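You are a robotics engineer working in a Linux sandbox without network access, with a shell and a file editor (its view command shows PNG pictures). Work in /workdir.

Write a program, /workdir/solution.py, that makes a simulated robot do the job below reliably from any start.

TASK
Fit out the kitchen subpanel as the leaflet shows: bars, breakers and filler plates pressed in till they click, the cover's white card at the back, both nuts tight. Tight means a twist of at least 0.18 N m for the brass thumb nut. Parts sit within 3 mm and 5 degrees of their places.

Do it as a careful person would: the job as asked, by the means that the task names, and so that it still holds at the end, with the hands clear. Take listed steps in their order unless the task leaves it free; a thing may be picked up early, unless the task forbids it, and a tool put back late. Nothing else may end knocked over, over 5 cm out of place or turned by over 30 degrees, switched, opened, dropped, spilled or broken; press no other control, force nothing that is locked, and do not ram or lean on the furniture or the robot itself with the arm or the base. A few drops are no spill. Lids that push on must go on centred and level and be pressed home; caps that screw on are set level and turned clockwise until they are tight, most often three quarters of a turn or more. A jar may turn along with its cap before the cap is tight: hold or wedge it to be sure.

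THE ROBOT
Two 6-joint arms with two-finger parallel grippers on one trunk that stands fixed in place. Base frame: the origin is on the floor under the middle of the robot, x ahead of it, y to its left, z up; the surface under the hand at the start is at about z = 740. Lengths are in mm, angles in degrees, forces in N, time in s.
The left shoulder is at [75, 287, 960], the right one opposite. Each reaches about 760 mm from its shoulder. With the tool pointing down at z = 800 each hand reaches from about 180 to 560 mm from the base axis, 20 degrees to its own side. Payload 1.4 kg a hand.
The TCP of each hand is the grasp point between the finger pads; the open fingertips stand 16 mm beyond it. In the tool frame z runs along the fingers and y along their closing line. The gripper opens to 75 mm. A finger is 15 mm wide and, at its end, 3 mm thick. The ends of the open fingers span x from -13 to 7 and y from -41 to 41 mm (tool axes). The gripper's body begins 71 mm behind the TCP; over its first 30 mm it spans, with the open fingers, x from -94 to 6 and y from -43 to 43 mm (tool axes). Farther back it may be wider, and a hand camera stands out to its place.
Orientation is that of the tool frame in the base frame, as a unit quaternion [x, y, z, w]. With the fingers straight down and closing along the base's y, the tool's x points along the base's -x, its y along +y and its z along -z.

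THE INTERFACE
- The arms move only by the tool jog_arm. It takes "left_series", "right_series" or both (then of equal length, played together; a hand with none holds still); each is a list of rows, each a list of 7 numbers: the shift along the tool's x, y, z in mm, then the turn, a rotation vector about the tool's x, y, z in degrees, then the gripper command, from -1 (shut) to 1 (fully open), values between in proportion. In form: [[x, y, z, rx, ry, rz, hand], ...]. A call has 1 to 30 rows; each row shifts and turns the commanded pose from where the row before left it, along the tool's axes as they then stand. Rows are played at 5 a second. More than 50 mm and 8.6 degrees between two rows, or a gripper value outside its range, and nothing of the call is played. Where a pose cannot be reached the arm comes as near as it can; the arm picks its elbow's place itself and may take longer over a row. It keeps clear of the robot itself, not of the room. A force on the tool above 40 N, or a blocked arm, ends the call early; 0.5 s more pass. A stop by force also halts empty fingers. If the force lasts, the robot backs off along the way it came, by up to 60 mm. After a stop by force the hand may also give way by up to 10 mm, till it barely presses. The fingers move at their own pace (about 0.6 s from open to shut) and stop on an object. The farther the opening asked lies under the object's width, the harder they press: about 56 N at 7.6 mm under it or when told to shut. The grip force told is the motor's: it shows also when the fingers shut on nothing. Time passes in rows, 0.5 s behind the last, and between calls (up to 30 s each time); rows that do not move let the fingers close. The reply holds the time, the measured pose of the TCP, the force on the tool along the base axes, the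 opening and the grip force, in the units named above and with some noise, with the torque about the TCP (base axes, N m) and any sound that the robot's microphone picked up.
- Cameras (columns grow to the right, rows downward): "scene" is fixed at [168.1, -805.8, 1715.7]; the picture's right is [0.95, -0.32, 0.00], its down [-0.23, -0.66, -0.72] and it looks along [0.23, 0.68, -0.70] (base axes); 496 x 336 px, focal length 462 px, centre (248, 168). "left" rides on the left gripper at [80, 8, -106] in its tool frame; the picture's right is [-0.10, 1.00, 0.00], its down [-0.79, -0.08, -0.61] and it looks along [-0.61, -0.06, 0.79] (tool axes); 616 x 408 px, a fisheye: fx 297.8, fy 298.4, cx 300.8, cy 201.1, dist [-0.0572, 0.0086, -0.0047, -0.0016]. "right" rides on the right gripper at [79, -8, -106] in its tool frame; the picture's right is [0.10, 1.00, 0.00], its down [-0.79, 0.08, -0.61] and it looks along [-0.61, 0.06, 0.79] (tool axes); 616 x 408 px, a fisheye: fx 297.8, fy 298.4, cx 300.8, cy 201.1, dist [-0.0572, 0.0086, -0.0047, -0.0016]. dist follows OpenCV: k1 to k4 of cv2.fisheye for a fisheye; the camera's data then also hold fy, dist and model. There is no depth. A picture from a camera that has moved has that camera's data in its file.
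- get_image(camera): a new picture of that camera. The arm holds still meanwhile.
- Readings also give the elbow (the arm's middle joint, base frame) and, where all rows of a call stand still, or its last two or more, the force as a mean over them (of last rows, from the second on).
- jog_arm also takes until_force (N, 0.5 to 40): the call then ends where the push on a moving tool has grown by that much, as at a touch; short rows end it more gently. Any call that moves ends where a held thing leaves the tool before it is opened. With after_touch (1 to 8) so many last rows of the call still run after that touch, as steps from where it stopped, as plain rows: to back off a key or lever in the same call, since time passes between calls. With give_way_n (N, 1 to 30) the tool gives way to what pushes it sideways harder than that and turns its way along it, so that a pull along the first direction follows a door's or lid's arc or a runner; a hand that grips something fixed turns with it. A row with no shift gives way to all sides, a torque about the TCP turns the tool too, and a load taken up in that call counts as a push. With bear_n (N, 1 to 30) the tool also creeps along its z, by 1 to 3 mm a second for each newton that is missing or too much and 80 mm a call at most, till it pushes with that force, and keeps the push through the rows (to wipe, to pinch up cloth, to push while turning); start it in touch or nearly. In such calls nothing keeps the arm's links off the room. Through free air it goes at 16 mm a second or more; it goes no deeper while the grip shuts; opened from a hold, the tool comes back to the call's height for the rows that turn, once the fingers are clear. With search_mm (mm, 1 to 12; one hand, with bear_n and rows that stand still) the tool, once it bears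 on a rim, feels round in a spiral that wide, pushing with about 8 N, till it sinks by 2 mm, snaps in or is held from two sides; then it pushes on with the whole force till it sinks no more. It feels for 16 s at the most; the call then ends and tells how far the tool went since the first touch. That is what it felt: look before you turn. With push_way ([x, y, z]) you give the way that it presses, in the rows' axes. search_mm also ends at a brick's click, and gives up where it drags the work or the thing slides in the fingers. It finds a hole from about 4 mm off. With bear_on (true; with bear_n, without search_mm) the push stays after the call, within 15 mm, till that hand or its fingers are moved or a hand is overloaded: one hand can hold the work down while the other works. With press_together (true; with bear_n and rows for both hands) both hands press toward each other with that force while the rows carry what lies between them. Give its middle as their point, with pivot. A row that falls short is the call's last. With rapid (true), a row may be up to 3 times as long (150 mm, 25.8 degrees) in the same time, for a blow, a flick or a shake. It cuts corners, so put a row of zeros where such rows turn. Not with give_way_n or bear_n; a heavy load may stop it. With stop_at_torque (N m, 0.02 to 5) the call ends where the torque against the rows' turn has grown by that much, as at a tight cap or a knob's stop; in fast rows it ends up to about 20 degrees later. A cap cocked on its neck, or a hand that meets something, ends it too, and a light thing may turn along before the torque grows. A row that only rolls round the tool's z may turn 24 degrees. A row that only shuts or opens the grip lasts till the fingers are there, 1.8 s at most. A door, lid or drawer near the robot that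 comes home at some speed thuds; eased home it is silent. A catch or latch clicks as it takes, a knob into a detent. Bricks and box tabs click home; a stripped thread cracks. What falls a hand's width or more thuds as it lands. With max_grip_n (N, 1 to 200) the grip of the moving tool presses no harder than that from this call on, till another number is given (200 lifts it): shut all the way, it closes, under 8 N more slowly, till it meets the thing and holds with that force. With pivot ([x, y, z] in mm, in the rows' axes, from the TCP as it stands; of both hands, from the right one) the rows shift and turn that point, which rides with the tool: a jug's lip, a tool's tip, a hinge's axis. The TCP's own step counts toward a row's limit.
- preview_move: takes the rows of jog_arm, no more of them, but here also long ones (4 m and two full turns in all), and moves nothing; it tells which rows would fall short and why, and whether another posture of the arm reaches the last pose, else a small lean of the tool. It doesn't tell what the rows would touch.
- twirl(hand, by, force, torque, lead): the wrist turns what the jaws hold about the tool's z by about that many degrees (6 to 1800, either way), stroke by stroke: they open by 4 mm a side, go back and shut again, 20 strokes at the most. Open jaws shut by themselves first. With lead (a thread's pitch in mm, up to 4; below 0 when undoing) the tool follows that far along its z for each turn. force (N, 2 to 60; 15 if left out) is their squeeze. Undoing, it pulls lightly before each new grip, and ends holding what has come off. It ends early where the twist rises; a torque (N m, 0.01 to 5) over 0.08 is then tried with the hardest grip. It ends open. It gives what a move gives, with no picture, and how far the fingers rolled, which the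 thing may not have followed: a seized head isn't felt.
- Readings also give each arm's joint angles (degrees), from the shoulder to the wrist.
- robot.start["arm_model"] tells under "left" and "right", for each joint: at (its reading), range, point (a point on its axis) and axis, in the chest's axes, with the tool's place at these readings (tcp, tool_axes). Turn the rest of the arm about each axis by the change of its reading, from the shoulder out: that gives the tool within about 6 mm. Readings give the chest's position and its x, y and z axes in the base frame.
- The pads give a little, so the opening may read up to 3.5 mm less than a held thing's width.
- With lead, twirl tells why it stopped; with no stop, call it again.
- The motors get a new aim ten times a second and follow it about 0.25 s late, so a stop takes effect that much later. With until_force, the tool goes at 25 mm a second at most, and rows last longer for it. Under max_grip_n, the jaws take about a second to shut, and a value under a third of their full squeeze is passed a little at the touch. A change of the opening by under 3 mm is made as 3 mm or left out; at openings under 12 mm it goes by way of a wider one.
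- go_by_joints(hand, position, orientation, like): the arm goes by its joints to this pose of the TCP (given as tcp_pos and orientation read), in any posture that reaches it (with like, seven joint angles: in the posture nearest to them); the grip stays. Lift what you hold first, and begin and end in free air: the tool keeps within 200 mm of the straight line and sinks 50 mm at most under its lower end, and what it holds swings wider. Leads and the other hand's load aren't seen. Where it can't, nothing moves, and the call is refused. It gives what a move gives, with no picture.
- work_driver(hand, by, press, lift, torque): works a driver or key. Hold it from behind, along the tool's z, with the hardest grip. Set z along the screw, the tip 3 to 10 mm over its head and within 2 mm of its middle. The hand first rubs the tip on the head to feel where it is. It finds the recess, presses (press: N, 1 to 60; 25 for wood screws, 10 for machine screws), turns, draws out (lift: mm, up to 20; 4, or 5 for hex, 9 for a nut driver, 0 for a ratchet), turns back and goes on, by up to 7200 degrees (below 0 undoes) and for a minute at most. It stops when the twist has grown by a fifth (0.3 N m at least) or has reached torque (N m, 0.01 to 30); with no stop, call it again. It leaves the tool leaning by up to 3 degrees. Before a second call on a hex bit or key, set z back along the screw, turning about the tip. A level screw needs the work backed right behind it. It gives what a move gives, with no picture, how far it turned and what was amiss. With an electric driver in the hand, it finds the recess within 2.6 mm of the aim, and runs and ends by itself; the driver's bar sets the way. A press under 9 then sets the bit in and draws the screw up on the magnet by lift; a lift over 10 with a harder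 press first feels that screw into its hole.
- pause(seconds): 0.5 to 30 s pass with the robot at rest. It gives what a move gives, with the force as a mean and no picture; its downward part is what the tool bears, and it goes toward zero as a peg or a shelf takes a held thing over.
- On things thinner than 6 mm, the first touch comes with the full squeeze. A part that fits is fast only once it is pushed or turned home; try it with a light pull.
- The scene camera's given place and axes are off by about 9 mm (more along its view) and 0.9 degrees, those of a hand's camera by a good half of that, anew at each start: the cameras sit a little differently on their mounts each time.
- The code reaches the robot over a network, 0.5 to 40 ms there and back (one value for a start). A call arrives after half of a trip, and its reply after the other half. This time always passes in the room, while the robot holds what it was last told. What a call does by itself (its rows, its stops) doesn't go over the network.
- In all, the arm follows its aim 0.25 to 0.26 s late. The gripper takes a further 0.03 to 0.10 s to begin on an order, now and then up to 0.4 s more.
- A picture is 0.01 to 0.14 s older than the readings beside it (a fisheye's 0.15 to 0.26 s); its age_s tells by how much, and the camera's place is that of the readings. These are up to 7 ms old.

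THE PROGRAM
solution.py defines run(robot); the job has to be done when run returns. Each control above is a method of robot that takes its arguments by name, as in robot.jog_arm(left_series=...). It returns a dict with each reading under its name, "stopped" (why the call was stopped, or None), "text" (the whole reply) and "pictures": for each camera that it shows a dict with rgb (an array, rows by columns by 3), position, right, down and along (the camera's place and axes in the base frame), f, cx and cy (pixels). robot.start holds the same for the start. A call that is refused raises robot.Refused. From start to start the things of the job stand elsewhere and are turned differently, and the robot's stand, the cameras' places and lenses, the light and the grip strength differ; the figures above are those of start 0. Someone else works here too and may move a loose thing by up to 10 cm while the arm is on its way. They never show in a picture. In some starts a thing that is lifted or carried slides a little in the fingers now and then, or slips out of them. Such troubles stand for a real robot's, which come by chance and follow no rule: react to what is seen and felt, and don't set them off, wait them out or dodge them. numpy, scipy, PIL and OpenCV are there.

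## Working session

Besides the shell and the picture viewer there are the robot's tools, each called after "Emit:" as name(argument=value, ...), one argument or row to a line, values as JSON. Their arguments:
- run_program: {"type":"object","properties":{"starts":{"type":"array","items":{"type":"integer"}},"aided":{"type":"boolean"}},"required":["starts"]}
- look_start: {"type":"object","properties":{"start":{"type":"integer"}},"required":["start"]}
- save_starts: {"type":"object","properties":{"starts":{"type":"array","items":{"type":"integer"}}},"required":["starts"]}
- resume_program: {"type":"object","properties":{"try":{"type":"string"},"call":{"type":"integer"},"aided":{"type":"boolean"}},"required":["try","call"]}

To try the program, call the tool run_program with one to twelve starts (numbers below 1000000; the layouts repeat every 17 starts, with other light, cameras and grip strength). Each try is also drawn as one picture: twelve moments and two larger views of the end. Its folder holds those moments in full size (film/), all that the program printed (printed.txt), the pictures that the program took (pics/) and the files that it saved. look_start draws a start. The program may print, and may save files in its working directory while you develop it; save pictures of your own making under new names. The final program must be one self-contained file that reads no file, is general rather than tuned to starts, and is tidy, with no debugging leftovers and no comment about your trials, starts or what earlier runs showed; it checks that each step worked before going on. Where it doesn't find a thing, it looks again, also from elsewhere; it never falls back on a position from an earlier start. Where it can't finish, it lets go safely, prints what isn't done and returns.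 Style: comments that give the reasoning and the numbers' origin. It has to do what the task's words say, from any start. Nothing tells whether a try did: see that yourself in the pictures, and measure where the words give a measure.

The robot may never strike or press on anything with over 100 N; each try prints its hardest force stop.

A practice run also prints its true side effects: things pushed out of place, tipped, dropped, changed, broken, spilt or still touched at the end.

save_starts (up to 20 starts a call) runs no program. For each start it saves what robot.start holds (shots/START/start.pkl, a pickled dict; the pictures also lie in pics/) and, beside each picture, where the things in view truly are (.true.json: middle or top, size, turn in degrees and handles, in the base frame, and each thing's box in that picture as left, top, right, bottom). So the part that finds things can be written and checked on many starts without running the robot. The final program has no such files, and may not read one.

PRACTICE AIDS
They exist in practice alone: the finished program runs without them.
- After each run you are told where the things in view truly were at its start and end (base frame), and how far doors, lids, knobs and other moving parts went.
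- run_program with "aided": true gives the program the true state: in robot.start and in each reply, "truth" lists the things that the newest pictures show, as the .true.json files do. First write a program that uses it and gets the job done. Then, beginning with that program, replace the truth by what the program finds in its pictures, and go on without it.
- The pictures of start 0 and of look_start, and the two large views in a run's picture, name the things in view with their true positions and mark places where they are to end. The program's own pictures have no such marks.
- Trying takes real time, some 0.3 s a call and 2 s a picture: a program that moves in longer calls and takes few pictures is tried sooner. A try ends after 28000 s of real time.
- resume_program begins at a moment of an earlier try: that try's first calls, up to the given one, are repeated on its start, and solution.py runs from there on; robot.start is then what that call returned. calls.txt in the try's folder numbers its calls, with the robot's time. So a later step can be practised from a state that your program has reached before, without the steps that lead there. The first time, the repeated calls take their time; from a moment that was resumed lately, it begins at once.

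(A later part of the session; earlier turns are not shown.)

```bash
cd /workdir && cat src/85_handle.py
```

```text
# ---------------------------------------------------------------------------------------------
# Moving about, looking for things, taking and leaving them
# ---------------------------------------------------------------------------------------------

CRUISE = 850.0  # the lowest point of hand and load travels this high; the tallest parts stand up to 822
# The left hand's views of the bench, mirrored for the right: heading and distance from the shoulder, roll, lean.
SURVEY = [(-45, 330, 0, 5), (-35, 370, 80, 20), (-20, 420, 0, -20), (-10, 300, 0, 5), (-15, 370, -80, 20),
          (20, 370, 80, 20), (30, 330, 0, 5)]


def posture(arm, direction, distance, roll=0, lean=0, height=0):
    side = SIDES[arm.side]
    return arm.base @ turn(Z, side * direction) @ shift(distance, 0, height) @ turn(Z, side * roll) @ turn(Y, lean) @ DOWN


class Handler(World):
    def __init__(self, robot):
        super().__init__(robot)
        self.active = set(self.arms.values())  # the arms that are not parked
        self.sought = set()  # lost things that have been looked for in vain

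    # ----- free moves

    def raised(self, arm, tool):
        return shift(z=max(CRUISE - carry(tool, arm.outline())[:, Z].min(), 0)) @ tool

    def rise(self, arm):
        top = self.raised(arm, arm.pose)
        if top[Z, 3] > arm.pose[Z, 3] + 12:
            arm.line(top)

    def swing(self, arm, tool):
        """Go up, and over to above this pose, by the first of ever wider detours that is clear."""
        self.rise(arm)
        terrain, outline = Terrain([thing for thing in self.known() if thing.root is not arm.held]), arm.outline()[::3]
        ends, routes = [arm.pose, self.raised(arm, tool)], []
        for up, back in ((0, 0), (50, 0), (40, 70), (100, 70), (60, 140), (60, -60)):
            vias = [shift(*back * unit(arm.base[:2, 3] - end[:2, 3]), up) @ end for end in ends if up]
            angles = arm.swing_angles(vias + ends[1:], 25 if arm.held is self.cover else 44)
            clear = terrain.clearance(carry(arm.rough_poses(angles), outline), terrain.WIDE)
            routes.append((min(clear.min() - min(clear[0], clear[-1], 20) + 5, 0), angles))
            if routes[-1][0] == 0:
                break
        path = tool_pose(arm.base, max(routes, key=lambda route: route[0])[1])
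        arm.play([*path[1:], path[-1]])

    def park(self, arm):
        if arm in self.active:
            self.swing(arm, posture(arm, 30, 260))
            self.active.discard(arm)

    def travel(self, arm, tool):
        for other in self.active - {arm}:
            self.park(other)
        self.active.add(arm)
        self.swing(arm, tool)

    # ----- finding things

    def tour(self, arm, scatter=0.0):
        views, random = [], np.random.default_rng(round(10 * scatter))
        for values in SURVEY[:: -1 if arm not in self.active else 1]:
            self.travel(arm, posture(arm, *values + scatter * random.uniform(-1, 1, 4) * (10, 30, 25, 10), -40 * scatter))
            views.append(arm.picture())
        return views

    def survey(self):
        """Look over the whole bench with both hands, and again from other places while anything is missing."""
        for scatter in (0, 0.7, 1):
            views = []
            for arm in self.arms.values():
                if not arm.held:
                    views += self.tour(arm, scatter)
                    if arm.mount is arm.given_mount:
                        arm.find_mount(views[-4:])
            if self.enclosure.local is None:
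                self.locate_first(views)
            for thing in self.things:
                if thing in self.lost and self.enclosure.local is not None:
                    self.find_in(thing, views)
            if not self.lost - {self.carrier, *self.named("leaflet")} and (scatter or not self.lost):
                break
        self.sought = set(self.lost)

    def find_in(self, thing, views):
        if thing is self.carrier and self.locate_carrier(views):
            return True
        floors = (0, BOARD) if thing.local is None else (0, BOARD, BOARD, RIM)  # what was dropped may lie on the panel
        return self.locate(thing, views, TABLE + np.array(floors))

    def views_of(self, point):
        """Three views of a place from about 300 mm. A loaded hand keeps its bearing, so as not to swing the load."""
        arm, views = self.nearest_arm(point), []
        out = point - arm.base[:3, 3]
        if arm.held:
            tools = [turn(Z, angle) @ inverse(arm.base) @ self.raised(arm, arm.pose) for angle in (0, 10, -10)]
            tools = [shift(z=50) @ arm.base @ tool for tool in tools]
        else:
            lean = np.clip((np.linalg.norm(out[:2]) - 480) / 7, 0, 30)
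            tools = turn(Z, heading(out)) @ turn(Y, -lean) @ turn(Z, [-60, 0, 60]) @ DOWN
            tools = shift(*point[:2], TABLE) @ tools @ shift(40, 0, -180)
        for tool in tools:
            self.travel(arm, tool)
            self.look(arm, 400)
            views.append(self.view)
        return views

    def nearest_arm(self, point):
        return min(self.arms.values(), key=lambda arm: (not arm.held, np.linalg.norm(point - arm.base[:3, 3])))

    def recover(self):
        """Find what has newly been lost: near where it was last, else anywhere on the bench."""
        self.sought &= self.lost
        for thing in self.known():
            if thing in self.lost - self.sought:
                views = self.views_of(thing.middle)
                for other in self.known():
                    if other in self.lost:
                        self.find_in(other, views)
        if self.lost - self.sought - {self.carrier, *self.named("leaflet")}:
            self.survey()
        self.sought = set(self.lost)

    def check(self, arm, needed):
        """Look, and give up the present step if the thing that it needs has been moved."""
        self.look(arm)
        if needed in self.lost:
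            raise Setback(f"the {needed.name} isn't where it was")

    # ----- taking and leaving

    def descend(self, arm, tool, needed=None):
        """From above down to the pose that the function gives for a height of 0, looking on the way."""
        arm.line(tool(24))
        self.check(arm, needed)
        arm.line(tool(5))
        arm.line(tool(0))
        if arm.home_in(tool(0), 1.6, 2) > 5:
            raise Setback("the hand didn't get down")

    def take(self, thing, hop):
        """Pick the thing up. Gives False, with nothing touched, if a close look shows that the plan has to change."""
        arm, planned = hop.arm, thing.pose
        self.rise(arm)
        arm.set_opening(hop.opening, wait=False)
        self.travel(arm, planned @ hop.approach)
        self.belief.loosen(thing, thing.sliding(1.0))
        self.look(arm)
        if not thing.kind.large:
            self.reconsider(thing)
            self.settle(thing)
        if self.lost - self.sought or np.greater(gap(planned @ hop.approach, thing.pose @ hop.approach), (6, 8)).any():
            return False
        self.descend(arm, lambda height: shift(z=height) @ thing.pose @ hop.approach, thing)
        # Closing, the pads centre the part and lay it along them; in their own plane it stays as it was.
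        step = step_of(inverse(arm.pose) @ thing.pose @ hop.grasp, (0, 0, 10)) * (1, 0, 1, 0, 1, 0)
        skew = gap(hop.grasp, hop.approach)[1]
        arm.set_opening(0)
        width = arm.opening
        if width < 4 or abs(width + 0.7 - hop.width) > 3 + skew:
            self.belief.loosen(thing, thing.sliding(3))
            arm.set_opening(hop.opening)
            raise Setback(f"the fingers closed to {width:.0f} mm on the {thing.name}, not {hop.width:.0f}")
        arm.held, arm.taken_at, thing.as_gripped = thing, arm.pose, None
        thing.put(nudge(step, (0, 0, 10)) @ inverse(hop.grasp), arm, spread(skew / 6, skew / 4))
        self.belief.loosen(thing, thing.sliding(2 if thing.kind.large else 0.9))
        self.rise(arm)
        self.look(arm)
        if skew > 5 or self.fit(self.view, thing, thing.pose, thing.sliding(0.5)).match < 0.35:
            self.reconsider(thing)
            thing.as_gripped = thing.local
        return True

    def let_go(self, arm, parent=None):
        thing, arm.held = arm.held, None
        thing.hand_over(parent, spread(1, np.degrees(1.5 / thing.shape.radius)))
        arm.set_opening(arm.opening + GAPE)

    def set_down(self, arm, spot):
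        thing = arm.held
        self.travel(arm, spot @ inverse(thing.local))
        self.look(arm)
        self.descend(arm, lambda height: shift(z=height - 1) @ spot @ inverse(thing.local))
        self.let_go(arm)
        arm.line(arm.pose @ shift(z=-20))
        self.rise(arm)
        self.look(arm)
        if thing in self.lost and not thing.kind.large:
            self.reconsider(thing)
        self.settle(thing)

    def put_back(self, arm):
        """Leave the held part where it was taken, feeling for the ground, since it may have turned in the hand."""
        self.travel(arm, arm.taken_at)
        arm.line(shift(z=25) @ arm.taken_at)
        arm.bear(3, 2.6)
        arm.bear(1, 1)
        self.lost.add(arm.held)
        self.let_go(arm)
        self.rise(arm)
```

```bash
cd /workdir && cat src/90_job.py tools/dev.py tools/trace.py
```

```text
# ---------------------------------------------------------------------------------------------
# The job
# ---------------------------------------------------------------------------------------------

# A part's place in the enclosure's frame, and heights over it (mm): where the part is clear of its
# neighbours, where it is 4 mm clear of its own pins, stab or studs, and where it rests once it has found them.
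Seat = collections.namedtuple("Seat", "name pose clear hover rests clicks")
COVER_TOP = RIM + 2.5
BREAKER_SLOTS = {1.5: "black", 3: "red", 4: "red", 5: "yellow", 7: "blue", 8: "green", 9: "blue"}  # as the leaflet shows
FILLER_SLOTS = (6, 10)
NUT_RESTS = 5.5  # height at which a nut meets its stud's thread, whose pitch is 1 mm


def leaflet_steps(way):
    """The seats, step by step; way (1 or -1) is the direction in which the row of breakers grows."""
    def slot(number, height):
        return shift((number - 5.5) * SLOT_PITCH, 0, height)

    return [
        [Seat("neutral bar", shift(0, 66, 4), 26, 12, 1.3, True), Seat("ground bar", shift(0, -66, 4), 26, 12, 1.3, True)],
        [Seat(BREAKER_SLOTS[number] + " breaker", slot(number, 8.5), 72, 13, 1.3, True)
         for number in sorted(BREAKER_SLOTS)[::way]],
        [Seat("cover", shift(z=RIM), 34, 20, 0, False)],
        [Seat("nut", shift(*k * STUD, COVER_TOP), 31, 17, NUT_RESTS, False) for k in (-1, 1)],
        [Seat("filler", slot(number, COVER_TOP - 7), 32, 18, 1.3, True) for number in FILLER_SLOTS],
    ]


class Fitter(Handler):
    def offset(self, thing, place):
        """How far a part's middle is to the side of and above where it would be at a place in the enclosure."""
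        off = carry(inverse(self.enclosure.pose) @ thing.pose, thing.shape.middle) - carry(place, thing.shape.middle)
        return np.linalg.norm(off[:2]), off[Z]

    def over(self, arm, place, height, aside=0):
        """The tool's pose that holds the part so high over its place."""
        return self.enclosure.pose @ shift(aside, 0, height) @ place @ inverse(arm.held.local)

    def line_up(self, arm, place, hover):
        """Come down in stairs, correcting at each: friction lets a small move land true only while the arm keeps sinking."""
        for attempt in range(3):
            if attempt:
                arm.line(self.over(arm, place, hover + 18))
            for height in hover + np.array([8, 4, 0]):
                arm.line(self.over(arm, place, height))
                self.check(arm, self.enclosure)
                aside, lean = self.offset(arm.held, place)[0], gap(arm.pose, self.over(arm, place, height))[1]
                if height < hover + 8 and aside < 0.8 + 0.3 * attempt and lean < 1.2 + 0.3 * attempt:
                    return

    def insert(self, arm, seat, place):
        """Set the held part on its seat. A light push lets its lead-in find the way; only then comes the firm one."""
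        thing, hover = arm.held, seat.hover
        # Breakers stand 1.4 mm apart. One comes down 4 mm away from its neighbour; between two, it is lined up over them.
        apart = [other.local[X, 3] - place[X, 3] for other in self.named("breaker") if other.parent is self.enclosure]
        sides = [np.sign(x) for x in apart if abs(x) < 30 and seat.name.endswith("breaker")]
        aside, hover = -4 * sum(sides), 62 if len(sides) == 2 else seat.hover
        self.travel(arm, self.over(arm, place, seat.clear, aside))
        self.check(arm, self.enclosure)
        arm.line(self.over(arm, place, seat.clear, aside))
        self.check(arm, self.enclosure)
        if aside:
            arm.home_in(self.over(arm, place, seat.clear - 4, aside), 2.5, 1)
            arm.line(self.over(arm, place, hover + 12, aside))
            self.check(arm, self.enclosure)
        arm.clicked = False
        # What is seen may be a millimetre off, so further tries aim a little to each side.
        for x, y, force in ((0, 0, 26), (0, 0, 30), (1.3, 0, 30), (-1.3, 0, 30), (0, 1.3, 30), (0, -1.3, 30)):
            self.line_up(arm, shift(x, y) @ place, hover)
            arm.bear(5, 1 + self.offset(thing, place)[1] / 15)
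            self.belief.loosen(self.enclosure, self.enclosure.sliding(0.3))
            self.check(arm, self.enclosure)
            aside, height = self.offset(thing, place)
            if seat.clicks and not arm.clicked and aside < 3 and height < seat.rests + 6:
                arm.bear(force, 2.4)
                self.belief.loosen(self.enclosure, self.enclosure.sliding(1))
                arm.bear(1, 2)
            else:
                arm.bear(1, 1.2)
            if arm.clicked if seat.clicks else aside < 3 and height < seat.rests + 4:
                return self.leave_seated(arm, seat, place)
            arm.line(shift(z=hover + 18 - height) @ arm.pose)
        return False

    def leave_seated(self, arm, seat, place):
        """Let go and look. A click vouches for a part; any other counts as loose again unless it is seen to sit."""
        thing = arm.held
        self.let_go(arm, self.enclosure)
        place = place @ shift(z=0 if seat.clicks else seat.rests)
        thing.put(place, self.enclosure, spread(0.4, np.degrees(0.5 / thing.shape.radius)))
        arm.line(shift(z=30) @ arm.pose)
        self.rise(arm)
        fit = self.look(arm)[thing]
        if not seat.clicks and fit.size > 20 and fit.match < 0.35:
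            thing.hand_over(None, thing.sliding(3))
            self.lost.add(thing)
        return True

    def longest_stroke(self, nut):
        """The arm, and the tool's poses round a nut (in the enclosure's frame), that turn it the farthest clockwise."""
        terrain, yaws, options = Terrain(self.known(nut)), np.arange(360, 0, -7.5), []
        table = grasps("nut")
        for grasp in table.pose[(table.family == 0) & (table.pose[:, Z, Z] < -0.6)]:
            tools = shift(*nut.local[:2, 3], COVER_TOP) @ turn(Z, yaws) @ grasp
            free = terrain.crowding(self.enclosure.pose @ tools, np.full(len(yaws), 25.2), np.full(len(yaws), 25.2 + GAPE), 3) < np.inf
            for arm in self.arms.values():
                fine = free & (strain(arm, self.enclosure.pose @ tools, NUT_RESTS, 2.5) < np.inf)
                runs = np.cumprod([np.roll(fine, -k) for k in range(len(yaws) - 1)], 0).sum(0)
                options.append((runs.max() + 10 * -grasp[Z, Z] - grasp[Z, 3] / 3, arm, np.roll(tools, -runs.argmax(), 0)[:runs.max()]))
        _, arm, tools = max(options, key=lambda option: option[0] if len(option[2]) > 3 else -99)
        if len(tools) <= 3:
            raise Setback("a stud is out of reach")
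        return arm, tools[:28]

    def tighten(self, nut):
        """Turn it stroke by stroke till it is down on the cover and the twist has grown to 0.3 N m."""
        arm, stroke = self.longest_stroke(nut)

        def tools(lift=0):
            return list(self.enclosure.pose @ shift(z=lift + max(nut.local[Z, 3] - COVER_TOP, 0)) @ stroke)

        self.rise(arm)
        arm.set_opening(25 + GAPE, wait=False)
        self.travel(arm, tools()[0])
        self.check(arm, self.enclosure)
        self.descend(arm, lambda height: tools(height)[0], self.enclosure)
        degrees, spare = 7.5 * (len(stroke) - 1), 500
        for _ in range(int(3600 / degrees) + 4):
            arm.set_opening(0)
            if abs(arm.opening - 24.7) > 3:
                arm.set_opening(25 + GAPE)
                raise Setback("the fingers didn't close on the nut as expected")
            stopped = not arm.follow(tools()[1:], stop_at_torque=0.3)
            arm.set_opening(25 + GAPE)
            reached = np.argmin([gap(arm.pose, tool)[1] for tool in tools()])
            nut.local = shift(z=-min(7.5 * reached / 360, max(nut.local[Z, 3] - COVER_TOP, 0))) @ nut.local
            self.belief.loosen(nut, spread([0, 0, 0.3], 0))
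            self.belief.loosen(self.enclosure, self.enclosure.sliding(0.5))
            self.check(arm, self.enclosure)
            if nut.local[Z, 3] < COVER_TOP + 0.9:
                spare -= degrees
                if stopped and spare < 0:
                    return
            arm.follow(tools()[reached::-1])
            arm.home_in(tools()[0], 2, 1)
        raise Setback("the nut doesn't get tight")

    def next_hop(self, thing, seat, failures):
        router = Router(self, thing, failures)
        hop = router.first_hop(self.enclosure.pose @ seat.pose @ thing.kind.sameness, seat.clear - 14)
        if hop is None and thing.name.endswith("bar") and thing.pose[Z, Z] < 0.5:
            hop = router.righting_hop()
        return hop

    def advance(self, thing, seat, hop, failures):
        """Do the next half of a hop: take the part, or bring it. A grasp that fails gets dearer for the next plan."""
        arm = hop.arm
        if thing.parent is None:
            failures[arm, hop.family] += 1
            failures[arm, hop.family] -= 1 if not self.take(thing, hop) else 0.7
            failures[arm, -1] = 0
        elif hop.final:
            places = seat.pose @ thing.kind.sameness
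            if not self.insert(arm, seat, min(places, key=lambda place: gap(self.enclosure.pose @ place, hop.target)[1])):
                failures[arm, -1] = 1
                raise Setback("it doesn't go home")
        else:
            self.set_down(arm, hop.target)

    def choose_part(self, seat, failures):
        """The part for a seat, with its next hop: the one in hand, else the nearest loose one that can be brought."""
        held = [arm.held for arm in self.arms.values() if arm.held]
        loose = [thing for thing in self.named(seat.name) if thing.parent is None and thing not in self.lost]
        for thing in held or sorted(loose, key=lambda thing: np.linalg.norm(thing.middle - self.enclosure.middle)):
            if hop := self.next_hop(thing, seat, failures):
                return thing, hop
        for thing in held:
            self.put_back(thing.parent)
        for thing in () if held else loose:  # perhaps it was misjudged from afar
            self.lost.add(thing)
            self.find_in(thing, self.views_of(thing.middle))
        if not loose + held:
            self.survey()
        raise Setback("no way to bring it to its place")

    def install(self, seat, patience):
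        """Tells whether the seat got its part within so many setbacks."""
        failures, thing = collections.Counter(), None
        for _ in range(30):
            try:
                if self.enclosure in self.lost or not any(arm.held for arm in self.arms.values()):
                    self.recover()
                if self.enclosure in self.lost:
                    self.sought.discard(self.enclosure)
                    raise Setback("the enclosure isn't found")
                if thing is None or thing.parent is not self.enclosure:
                    thing, hop = self.choose_part(seat, failures)
                    self.advance(thing, seat, hop, failures)
                if thing.parent is self.enclosure:
                    if seat.name == "nut":
                        self.tighten(thing)
                    return True
            except Setback as setback:
                print(f"{seat.name}: {setback}")
                self.note_drops()
                patience -= 1
                if patience < 0:
                    break
        self.empty_hands()
        return False

    def note_drops(self):
        for arm in self.arms.values():
            if arm.held and arm.opening < 4:
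                self.lost.add(arm.held)
                self.let_go(arm)

    def empty_hands(self):
        for arm in self.arms.values():
            for _ in range(3):
                try:
                    if arm.held:
                        self.put_back(arm)
                except Setback:
                    self.note_drops()

    def work(self):
        """Gives the seats that are left empty. Within a step the order is free, so a part that is hemmed in may wait."""
        self.survey()
        if self.enclosure in self.lost:
            return sum(leaflet_steps(1), [])
        outward = self.enclosure.middle - self.nearest_arm(self.enclosure.middle).base[:3, 3]
        steps = leaflet_steps(1 if outward[:2] @ self.enclosure.pose[:2, X] > 0 else -1)
        while steps:
            for patience in (3, 6):
                steps[0] = [seat for seat in steps[0] if not self.install(seat, patience)]
            if steps[0]:
                break
            steps.pop(0)
        return sum(steps, [])


def run(robot):
    fitter = Fitter(robot)
    missing = fitter.work()
    for arm in fitter.arms.values():
        fitter.park(arm)
    print("Not done: " + ", ".join(seat.name for seat in missing) if missing else "The subpanel is fitted out.")
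import sys,os,pickle,time,traceback,resource
sys.path.insert(0,'/workdir/tools')
np.set_printoptions(precision=1,suppress=True,linewidth=190)
TN={'subpanel enclosure':'enclosure','subpanel cover':'cover','breaker carrier':'carrier','black double breaker':'black breaker','white neutral bar':'neutral bar','green ground bar':'ground bar','white filler plate':'filler','brass thumb nut':'nut'}
def tname(n): return TN.get(n,n.replace(' single',''))
_log=None
def log(*a):
    global _log
    if _log is None: _log=open('log.txt','a')
    print(*a,file=_log,flush=True)
def draw(w,view,z=2,things=None,fits=None):
    im=cv2.resize(view.image[...,::-1],None,fx=z,fy=z,interpolation=cv2.INTER_CUBIC)
    im=(255*(np.clip(im,0,255)/255.)**.8).astype(np.uint8);cam=inverse(view.pose)
    B={t:Body(t.shape,cam@t.pose) for t in w.found()}
    for t in things or w.found():
        e=Edges(view,B[t],[b for o,b in B.items() if o is not t]+view.fingers(),3000)
        for x,y in np.rint((e.pixels+.5)*z-.5).astype(int): im[y:y+(z+1)//2,x:x+(z+1)//2]=(255,0,255)
    return im
def s6(T,about=(0,0,0)):
    d=step_of(T,np.array(about,float));d[3:]*=57.3;return d
def tl(T): return np.degrees(np.arccos(np.clip(-T[2,2],-1,1)))
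# ---- dev tracing, checkpoints
class Counted:
    truth=None
    def __init__(s,robot): s.r,s.n,s.start,s.Refused,s.last,s.pics=robot,0,robot.start,robot.Refused,robot.start,0
    def __getattr__(s,k):
        if k.startswith('_') or k=='r': raise AttributeError(k)
        def call(**kw):
            s.n+=1;rep=getattr(s.r,k)(**kw)
            if rep.get('truth'): s.truth=rep['truth']
            if k!='get_image':
                s.last=rep;x=[l for l in rep['text'].split('\n') if 'heard' in l or 'short' in l or 'reach' in l]
                if x or rep['stopped']: log('      ! %d'%s.n,rep['stopped'] or '',' '.join(x)[:200])
            return rep
        return call
def _ids():
    d={id(k):('KINDS[%r]'%n) for n,k in KINDS.items()};d.update({id(k.shape):('KINDS[%r].shape'%n) for n,k in KINDS.items()});return d
class _P(pickle.Pickler):
    def persistent_id(s,o):
        if isinstance(o,Counted): return 'robot'
        if isinstance(o,View): return 'None'
        if id(o) in s.ids: return s.ids[id(o)]
        if isinstance(o,type) and globals().get(o.__name__) is o and o.__module__==__name__: return o.__name__
def checkpoint(w,tag):
    with open('ck_%04d_%s.pkl'%(w.robot.n,tag.replace(' ','')),'wb') as f: p=_P(f);p.ids=_ids();p.dump(w)
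def restore(path,robot):
    class U(pickle.Unpickler):
        def persistent_load(s,i): return robot if i=='robot' else eval(i)
    if robot: robot.n=int(path.split('ck_')[1].split('_')[0])
    return U(open(path,'rb')).load()
W=[None]
def stamp(): r=W[0].robot;return '[%d t%.0f c%.0f]'%(r.n,r.last['t'],time.process_time())
def wrap(cls,name,pre=None,post=None):
    f=getattr(cls,name)
    def g(s,*a,**k):
        x=pre(s,*a,**k) if pre else None
        r=f(s,*a,**k)
        if post: post(s,x,r,*a,**k)
        return r
    setattr(cls,name,g)
def force(a): return np.array(a.robot.last[a.side+'_ft_force'])
PLACE=[None]
def post_look(w,x,f,arm,*a):
    s=' '.join('%s:%d/%d'%(th.name[:3],100*q.match,q.size) for th,q in f.items() if q.size>15 and (q.match<.5 or th is arm.held or th is w.enclosure))
    h=''
    if arm.held: h='hand'+str(s6(x[1]@arm.held.local@shift(*arm.held.shape.middle)))
    if arm.held and PLACE[0] is not None: h+=' rel'+str(s6(inverse(w.enclosure.pose@PLACE[0])@arm.held.pose,arm.held.shape.middle))+' F'+str(force(arm).round())
    tr=w.robot.truth
    if tr and arm.held and PLACE[0] is not None:
        tr=tr['things'] if isinstance(tr,dict) else tr
        e=[t for t in tr if tname(t['name'])=='enclosure'];c=[t for t in tr if tname(t['name'])==arm.held.name]
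        if e and c:
            E=shift(*e[0]['centre'][:2],740)@turn(Z,e[0]['yaw']);c=min(c,key=lambda t:np.linalg.norm(t['centre']-arm.held.middle))
            h+=' TRUE'+str(carry(inverse(E),np.array(c['centre']))-carry(PLACE[0],arm.held.shape.middle))+' %s/%s'%((c['yaw']-e[0]['yaw']+90)%180-90,c['tilt'])
    log('    look %d'%w.robot.n,arm.side[0],'d%.1f/%.1f'%gap(x[0],arm.pose),s[:100],h)
    if DRAW: cv2.imwrite('o%04d.jpg'%w.robot.n,draw(w,w.view))
    else: cv2.imwrite('o%04d.jpg'%w.robot.n,w.view.image[...,::-1])
DRAW=os.path.exists('/workdir/v/DRAW')
wrap(World,'look',lambda w,arm,*a:(arm.pose,arm.held and inverse(arm.held.local@shift(*arm.held.shape.middle)),checkpoint(w,'look')),post_look)
def where(t): return '%s %s yaw%.0f tilt%.0f'%(t.name,t.middle.round(),heading(t.pose[:3,0]),180-tl(t.pose)) if t.local is not None else t.name+' ?'
wrap(World,'choose',None,lambda w,x,r,th,*a:log('   choose',r,where(th)))
wrap(World,'follow',None,lambda w,x,r,th:r and log('    follow',th.name))
wrap(World,'reconsider',lambda w,th:th.pose,lambda w,x,r,th:(gap(x,th.pose)[0]>0.01 or th in w.lost) and log('    reconsider',th in w.lost,where(th),'by %.0f/%.0f'%gap(x,th.pose,th.shape.middle)))
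wrap(Router,'first_hop',lambda r,*a:time.process_time(),lambda r,x,h,*a:log('  plan %.1fs'%(time.process_time()-x),where(r.thing),h and '%s fam%d tilt%.0f>%.0f skew%.0f %s'%(h.arm.side,h.family,tl(r.thing.pose@h.approach),tl(h.target@h.grasp),gap(h.grasp,h.approach)[1],'FINAL' if h.final else str(h.target[:3,3].round())+' up%.1f'%h.target[2,2])))
wrap(Handler,'take',lambda w,th,h:log('  take',stamp()),lambda w,x,r,th,h:log('  took',r,'w%.1f/%.1f'%(h.arm.opening,h.width),r and s6(th.local@h.grasp,(0,0,10))))
wrap(Handler,'descend',None,lambda w,x,r,arm,tool,*a:log('    down',s6(inverse(tool(0))@arm.pose),force(arm).round()))
wrap(Handler,'set_down',lambda w,a,s:(log('  set_down',stamp()),a.held)[1],lambda w,x,r,a,s:log('  lies',where(x),s6(inverse(s)@x.pose,x.shape.middle)))
wrap(Handler,'recover',lambda w:w.lost-w.sought and (log(' RECOVER',stamp(),[t.name for t in w.lost]),checkpoint(w,'lost')))
wrap(Handler,'survey',lambda w:log(' SURVEY',stamp()),lambda w,x,r:log(' surveyed',stamp(),[t.name for t in w.lost],[(a.errors[:6],np.degrees(a.errors[BASE][3:5])) for a in w.arms.values()]))
wrap(Arm,'bear',None,lambda a,x,r,f,s:f>2 and log('    bear',f,force(a).round(),a.clicked))
wrap(Handler,'put_back',lambda w,a:log('  PUT BACK',stamp()))
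_ins=Fitter.insert
def ins(w,arm,seat,place):
    log('  insert',stamp(),'tilt%.0f'%tl(w.enclosure.pose@place@inverse(arm.held.local)));checkpoint(w,'held');PLACE[0]=place
    try: return _ins(w,arm,seat,place)
    finally: PLACE[0]=None
Fitter.insert=ins
wrap(Fitter,'install',lambda w,s,p:(log('INSTALL',s.name,stamp(),'%dMB'%(resource.getrusage(0).ru_maxrss/1024)),checkpoint(w,s.name)),lambda w,x,r,s,p:r or log('FAILED',s.name))
wrap(Fitter,'longest_stroke',lambda w,n:checkpoint(w,'turn'),lambda w,x,r,n:log('  stroke',r[0].side,len(r[1]),'tilt%.0f z%.1f'%(tl(r[1][0]),r[1][0][2,3]-COVER_TOP)))
_fol=Arm.follow
def fol(a,poses,*x,**k):
    r=_fol(a,poses,*x,**k)
    if 'stop_at_torque' in k:
        n=min(W[0].named('nut'),key=lambda t:np.linalg.norm(t.middle-a.pose[:3,3]))
        log('    turned',r,'h%.1f'%(n.local[2,3]-COVER_TOP),'left %.0f'%gap(a.pose,poses[-1])[1],'off',(a.pose-poses[-1])[:3,3],force(a).round(),'Tz%.2f'%a.robot.last[a.side+'_torque'][2],a.opening)
    return r
Arm.follow=fol
_si=Setback.__init__
def si(s,m): log(' SETBACK',stamp(),m);_si(s,m)
Setback.__init__=si
_run=run;_init=Fitter.__init__
def init(w,robot):
    if RESUME:
        old=restore(RESUME,robot);w.__dict__.update(old.__dict__)
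    else: _init(w,robot)
    W[0]=w
Fitter.__init__=init
RESUME=None
def run(robot):
    try: _run(Counted(robot));log('END',stamp(),[(a.errors[:6],np.degrees(a.errors[BASE][3:5])) for a in W[0].arms.values()])
    except Exception: log(traceback.format_exc());raise
```

```bash
cd /workdir && ls runs
```

```text
002_start6
003_start8
004_start9
005_start2
005_start5
006_start5
007_start10
008_start10
009_start10
009_start27
010_start10
010_start27
011_start10
011_start27
012_start10
013_start10
014_start10
015_start10
016_start10
017_start102
017_start103
017_start104
017_start105
017_start106
017_start107
017_start108
017_start109
017_start110
018_start111
018_start112
018_start113
018_start114
018_start115
018_start116
018_start117
018_start118
019_start112
020_start103
020_start107
021_start1
021_start5
022_start1
022_start5
023_start5
024_start1
025_start1
025_start5
026_start1
```

```bash
cd /workdir && cat src/20_shapes.py src/30_models.py && cat tools/x11.py tools/x10.py tools/x9.py tools/rp.py
```

```text
# ---------------------------------------------------------------------------------------------
# Shapes: unions of convex solids, used for drawing expected edges and for clearance checks
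# ---------------------------------------------------------------------------------------------

ANY, WOOD, PLY, BLACK, GREY, WHITE, STEEL, COPPER, BRASS, RED, GREEN, BLUE, YELLOW = range(13)


def box(material, *spans):
    """A box from three spans; a single number a stands for -a to a."""
    spans = [(-span, span) if np.isscalar(span) else span for span in spans]
    return material, np.array(list(itertools.product(*spans)), float)


def rod(material, x, y, radius, heights, sides=8):
    angles = (np.arange(sides) + 0.5) * 2 * np.pi / sides
    radius = radius * 2 / (1 + np.cos(np.pi / sides))  # so that the polygon's mean radius is the circle's
    return material, np.array([(x + radius * np.cos(a), y + radius * np.sin(a), z) for z in heights for a in angles])


class Shape:
    """Solids' face planes, and points every few mm along those of their edges that lie on the outside."""

    def __init__(self, solids, pitch=2.0):
        self.solids = [corners for _, corners in solids]
        self.corners = np.vstack(self.solids)
        self.materials = np.array([material for material, _ in solids])
        planes, samples, first, self.faces = [], [], 0, []
        for material, corners in solids:
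            hull = ConvexHull(corners)
            self.faces += [(material, corners[three], plane[:3]) for three, plane in zip(hull.simplices, hull.equations)]
            planes.append(np.unique(np.round(hull.equations, 5) + 0.0, axis=0))
            for face, corner in itertools.product(range(len(hull.simplices)), range(3)):
                other = hull.neighbors[face, corner]
                normals = hull.equations[[face, other], :3]
                if other > face and normals[0] @ normals[1] < 0.9999:
                    a, b = np.delete(hull.simplices[face], corner)
                    length = np.linalg.norm(corners[a] - corners[b])
                    count = max(1, int(length / (pitch if length < 80 else 2 * pitch)))
                    samples += [(first + a, first + b, (k + 0.5) / count, *normals.ravel()) for k in range(count)]
            first += len(corners)
        self.planes = np.vstack(planes).astype(np.float32)
        self.plane_solid = np.repeat(np.arange(len(solids)), [len(p) for p in planes])
        self.first_plane = np.searchsorted(self.plane_solid, np.arange(len(solids)))
        samples = np.array(samples)
        self.ends, self.along = samples[:, :2].astype(int), samples[:, 2:3]
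        starts, ends = self.corners[self.ends.T]
        points = starts + self.along * (ends - starts)
        outside = self.distance(points) > -0.03
        self.ends, self.along = self.ends[outside], self.along[outside]
        self.points, self.tangents = points[outside], unit(ends - starts)[outside]
        self.normals = samples[outside, 3:].reshape(-1, 2, 3)
        self.low, self.high = self.corners.min(0), self.corners.max(0)
        self.middle = (self.low + self.high) / 2
        self.radius = np.linalg.norm(self.corners - self.middle, axis=1).max()

    def distance(self, points):
        """Signed distance of points from the shape (on the short side near its edges)."""
        heights = self.planes[:, :3] @ points.T.astype(np.float32) + self.planes[:, 3:]
        return np.maximum.reduceat(heights, self.first_plane).min(0)

    def cast(self, origin, rays):
        """Depth, material and normal where rays from one origin first meet the shape."""
        slope = self.planes[:, :3] @ rays.T.astype(np.float32)
        slope[slope == 0] = 1e-9
        depth = -(self.planes @ np.append(origin, 1).astype(np.float32))[:, None] / slope
        entry = np.where(slope < 0, depth, np.float32(-1e9))
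        near = np.maximum.reduceat(entry, self.first_plane)
        far = np.minimum.reduceat(np.where(slope > 0, depth, np.float32(1e9)), self.first_plane)
        near[(near > far) | (near < 0)] = np.inf
        solid = near.argmin(0)
        face = np.where(self.plane_solid[:, None] == solid, entry, np.float32(-2e9)).argmax(0)
        return near.min(0), self.materials[solid], self.planes[face, :3]


class Body:
    """A shape at a pose."""

    def __init__(self, shape, pose):
        self.shape, self.pose = shape, pose


def cast(origin, rays, bodies):
    """Depth, index of the body, material and normal of the first hit of each ray."""
    depth, index = np.full(len(rays), 1e6), np.full(len(rays), -1)
    material, normal = np.full(len(rays), ANY), np.zeros((len(rays), 3))
    for number, body in enumerate(bodies):
        pose = body.pose
        middle = carry(pose, body.shape.middle) - origin
        tangent = middle @ middle - body.shape.radius**2
        near = np.arange(len(rays)) if tangent < 0 else np.flatnonzero(rays @ middle > np.sqrt(tangent))
        if len(near):
            hit, stuff, facing = body.shape.cast(carry(inverse(pose), origin), rays[near] @ pose[:3, :3])
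            first = hit < depth[near]
            near = near[first]
            depth[near], index[near], material[near] = hit[first], number, stuff[first]
            normal[near] = facing[first] @ pose[:3, :3].T
    return depth, index, material, normal


# The kit's parts, measured in hand-camera pictures. Each frame has z up from the foot; in the
# enclosure and the cover x runs from slot 1 to slot 10 and y points to the back (the bus side).

SLOT_PITCH = 19.0
STUD = np.array([112.0, 80.0])  # one stud stands here, the other opposite
RIM = 55.5  # height of the enclosure's wall
BOARD = 9.0  # thickness of the carrier's board


def enclosure_solids():
    solids = [box(GREY, 135, 105, (0, 2)), box(BLACK, 98.3, 39.5, (1, 8.5)), box(COPPER, 94.5, (16, 34.5), (3, 9.3))]
    for k in (-1, 1):
        solids += [
            box(GREY, 135, (103 * k, 105 * k), (0, RIM)),
            box(GREY, (133 * k, 135 * k), 105, (0, RIM)),
            box(ANY, 135.02, (104.9 * k, 105.02 * k), (0.02, RIM - 0.02)),  # outside, the walls mirror the bench
            box(ANY, (134.9 * k, 135.02 * k), 105.02, (0.02, RIM - 0.02)),
            box(GREY, (100 * k, 134 * k), (68.5 * k, 104 * k), (RIM - 3, RIM)),
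            box(BLACK, 98.5, (39.7 * k, 43.3 * k), (1, 14.5)),
            rod(GREEN, 40 * k, -66, 1.8, (1, 9.7)),
            rod(WHITE, 56 * k, 66, 1.8, (1, 9.7)),
            rod(STEEL, *(STUD * k), 3, (RIM - 1, 71)),
        ]
    stabs = (np.arange(10) - 4.5) * SLOT_PITCH
    return solids + [box(COPPER, (x - 0.8, x + 0.8), (18.4, 32), (4, 17.7)) for x in stabs]


def cover_solids():
    sheet = (0, 2.5)
    solids = [box(WHITE, 95.2, (34.2, 83), (1, 2.6)), box(YELLOW, (-10, 70), (-87, -53), (1, 2.6))]
    for k in (-1, 1):
        solids += [
            box(GREY, 139, (22 * k, 109 * k), sheet),
            box(GREY, (95.3 * k, 139 * k), 109, sheet),
            rod(BLACK, 120 * k, 0, 8.6, (1, 23), 16),
            rod(BLACK, 120 * k, 0, 10.6, (22, 26), 16),
            rod(ANY, *(STUD * k), 4, (-0.05, 2.55), 12),  # a hole, drawn as a patch of unknown colour
        ]
    return solids


def breaker_solids(colour, poles):
    half = poles * SLOT_PITCH / 2 - 0.7
    solids = [
        box(BLACK, half, 38, (0, 43.8)),
        box(colour, half + 0.05, 20.9, (43, 57.6)),
        box(colour, half - 3.2, (3.3, 10.7), (57, 67)),
    ]
    for x in (np.arange(poles) - (poles - 1) / 2) * SLOT_PITCH:
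        solids += [rod(BRASS, x, -29.2, 3.7, (43, 44.8)), box(BRASS, (x - 3.8, x + 3.8), (-38.1, -37), (25, 36.6))]
    return solids


def bar_solids(colour, metal, hole):
    return [
        box(colour, hole + 7, 8, (0, 7.4)),
        box(colour, hole - 8.3, 7.9, (1, 12.7)),
        box(metal, hole - 10, 6.1, (12, 22)),
        *[rod(ANY, k * hole, 0, 2.25, (-0.05, 7.45)) for k in (-1, 1)],
    ]


def filler_solids():
    return [box(WHITE, 8.8, 24.4, (7, 15)), box(WHITE, 8, 21, (0, 8))]


def nut_solids():
    return [rod(BRASS, 0, 0, 8.5, (0, 7), 16), rod(BRASS, 0, 0, 12.6, (6, 16), 24), rod(BLACK, 0, 0, 2.9, (-0.05, 16.05))]


CELLS = np.array([(-95, 88), (-95, 20), (-95, -35), (-95, -90), (15, 98), (15, 45), (15, -8)])  # the carrier's, for breakers


def carrier_solids():
    solids = [box(PLY, 155, 125, (0, BOARD))]
    for (x, y), half in zip(CELLS, [21.5] + 6 * [12]):
        solids += [box(PLY, (x - 25, x + 25), (rib - 1.5, rib + 1.5), (1, 17)) for rib in (y - half, y + half)]
    return solids


def leaflet_solids():
    """An A3 card that leans back over its flat foot."""
    return [(WHITE, carry(turn(Y, 27.5), box(WHITE, (0, 2), 210, (0, 297))[1])), box(WHITE, (2, 140), 210, (-1, 1))]


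# A finger's cross-sections in the tool frame (z, x from, x to, y from, y to; y from its pad),
# measured in side views of one hand by the other: a wedge whose back slopes away from the camera.
FINGER = np.array([
    [15.3, -4.8, 6.0, 0, 2.75], [0.3, -18.2, 6.15, 0, 5.3], [-11.4, -28.5, 6.3, 0.7, 7.25],
    [-29.7, -44.9, 6.45, 1.9, 14.65], [-45, -58.5, 6.6, 2.8, 20.8], [-52, -94, 6.6, 4, 23], [-71, -94, 6.6, 4, 23],
])
FINGER_TIP = FINGER[0, 0]


def finger_solids(sign):
    rings = [[(x, sign * y, row[0]) for x in row[1:3] for y in row[3:]] for row in FINGER]
    return [(BLACK, np.array(a + b)) for a, b in zip(rings, rings[1:])]


FINGERS = {sign: Shape(finger_solids(sign), 3.0) for sign in (-1, 1)}
PALM = Shape([
    box(BLACK, (-94, 6), 43, (-101, -71)),
    rod(BLACK, -44, 0, 30, (-200, -100)),
    box(BLACK, (-15, 70), 14, (-135, -115)),  # the camera's stalk
    box(BLACK, (70, 98), 20, (-138, -116)),  # its body
    box(BLACK, (72, 88), 16, (-116, -102)),  # its lens
], 8.0)
SHOULDER_PLATE = Shape([box(BLACK, (-50, 174), 434, (790, 852))])  # the trunk's top, which both arms stand on


def finger_poses(opening):
    return [(FINGERS[sign], shift(y=sign * opening / 2)) for sign in (-1, 1)]



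def Jac(base,q):
    fr=joint_frames(base,q);p=tool_pose(base,q)[:3,3]
    return np.array([np.r_[np.cross(f[:3,a],p-f[:3,3])/1000,f[:3,a]] for f,a in zip(fr,JOINT_AXES)]).T
def _run(robot):
    w=Fitter(robot);arm=w.arms['left'];out=[];cmd=[arm.read.copy()];base=arm.base
    def go(path,tag):
        rows=[]
        for b in path:
            st=step_of(inverse(cmd[0])@b);rows.append([*st[:3].tolist(),*np.degrees(st[3:]).tolist(),-1.]);cmd[0]=b
        r=robot.jog_arm(left_series=rows);arm.take_reading(r)
        out.append((tag,cmd[0],arm.read,r['left_ft_force'],r['left_torque'],r['stopped']))
        if r['stopped']: cmd[0]=arm.read
        return np.array(r['left_ft_force'])
    for k,P in enumerate([shift(300,232,765)@DOWN,shift(300,232,765)@turn(Y,25)@DOWN,shift(470,225,765)@turn(Y,-28)@DOWN,shift(400,225,765)@turn(X,-25)@turn(Z,20)@DOWN]):
        U=shift(z=150)@P;go(between(cmd[0],U,30,6)+[U],(k,'free'));go(between(U,P,30,6)+[P]*3,(k,'free'))
        for d in range(5,100,5):
            F=go([shift(z=-d)@P]*4,(k,'down'))
            if np.linalg.norm(F)>20: break
        Q=cmd[0];q=joint_angles(base,Q)
        for j,s in itertools.product((1,2,3,4),(1,-1)):
            go([tool_pose(base,q+s*np.eye(6)[j]*[0,1,1,2.5,2.5,0][j])]*4,(k,'joint'))
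        go(between(cmd[0],P,15,6)+[P]*3,(k,'free'));go(between(P,U,30,6),(k,'free'))
    pickle.dump(out,open('st.pkl','wb'))

def _run(robot):
    w=Fitter(robot);rng=np.random.default_rng(1);out=[]
    for arm in w.arms.values():
        cmd=[arm.read.copy()];s=SIDES[arm.side]
        def go(path,tag):
            a=arm.read;c0=cmd[0];rows=[]
            for b in path:
                st=step_of(inverse(cmd[0])@b);rows.append([*st[:3].tolist(),*np.degrees(st[3:]).tolist(),0.]);cmd[0]=b
            r=robot.jog_arm(**{arm.side+'_series':rows});arm.take_reading(r)
            out.append((arm.side,tag,c0,cmd[0],a,arm.read,r[arm.side+'_ft_force'],r['t'],r['stopped']))
        for P in(posture(arm,-15,340,0,0,-70),posture(arm,-5,450,40*0,-10,-70),posture(arm,10,380,70,20,-60)):
            go(between(cmd[0],P,30,6)+[P],'big')
            for k in range(24):
                T=P@nudge(rng.normal(0,[2.5]*3+[.008]*3));go([T,T],'small')
            for k in range(8):
                U=shift(0,0,15)@P;go([U,U],'up');go([P,P],'down')
            for k in range(6):
                q=joint_angles(arm.base,P);U=tool_pose(arm.base,q+[1.5,-1.5,-1.5,2,2,2]);go([U,P,P],'loop')
        U=posture(arm,30,260);go(between(cmd[0],U,30,6),'big')
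    pickle.dump(out,open('fr.pkl','wb'))

RESUME='/workdir/runs/021_start5/ck_0068_held.pkl'
def _run(robot):
    w=Fitter(robot);arm=w.arms['right'];seat=seats(1)[0];thing=arm.held;place=seat.pose
    place=min(seat.pose@thing.kind.sameness,key=lambda p:gap(w.enclosure.pose@p,thing.pose)[1]);PLACE[0]=place
    tool=lambda h: w.enclosure.pose@shift(0,0,h)@place@inverse(thing.local)
    w.travel(arm,tool(26));w.look(arm);arm.line(tool(26));w.look(arm)
    for k in range(3): arm.line(tool(11));w.look(arm)
    arm.bear(5,1.8);w.look(arm)
    r=robot.jog_arm(right_series=[[0,0,0,0,0,0,-1]]*5,bear_n=22,search_mm=5,push_way=(-arm.pose[Z,:3]).tolist());arm.take_reading(r);log(r['text'][:900]);w.look(arm)
    arm.bear(1,2);w.look(arm);arm.set_opening(30);arm.held=None;arm.line(shift(z=80)@arm.pose);w.look(arm)
# replay helpers: rp(run, call) -> world before that look, with a robot that returns that picture
import glob,pickle,os,sys,json
os.system('/workdir/tools/mk.sh');exec(open('/workdir/tools/sol.py').read());exec(open('/workdir/tools/dev.py').read())
_t=open('/workdir/tools/trace.py').read();exec(_t[:_t.index('W=[None]')])
log=print
def pic(run,n):
    calls=[int(l.split()[0]) for l in open('/workdir/runs/%s/calls.txt'%run) if 'get_image' in l]
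    f=sorted([f for f in glob.glob('/workdir/runs/%s/pics/*.json'%run) if '/000_' not in f],key=lambda f:int(f.split('/')[-1].split('_')[0]))[calls.index(n)];p=json.load(open(f));p['rgb']=cv2.imread(f[:-4]+'png')[...,::-1].copy()
    return f.split('_')[-1][:-5],p
class Fake:
    def __init__(s,run): s.run,s.n=run,0
    def get_image(s,camera): 
        side,p=pic(s.run,s.k);return {'pictures':{side:p}}
def rp(run,n,ck=None):
    r=Fake(run);f=glob.glob('/workdir/runs/%s/ck_%04d_%s*.pkl'%(run,ck or n-1,'' if ck else 'look'))[0];w=restore(f,r);r.k=n
    return w,w.arms[pic(run,n)[0]]
def show(fits): return ' '.join('%s:%d/%d'%(th.name[:3],100*q.match,q.size) for th,q in fits.items() if q.size>10)
```

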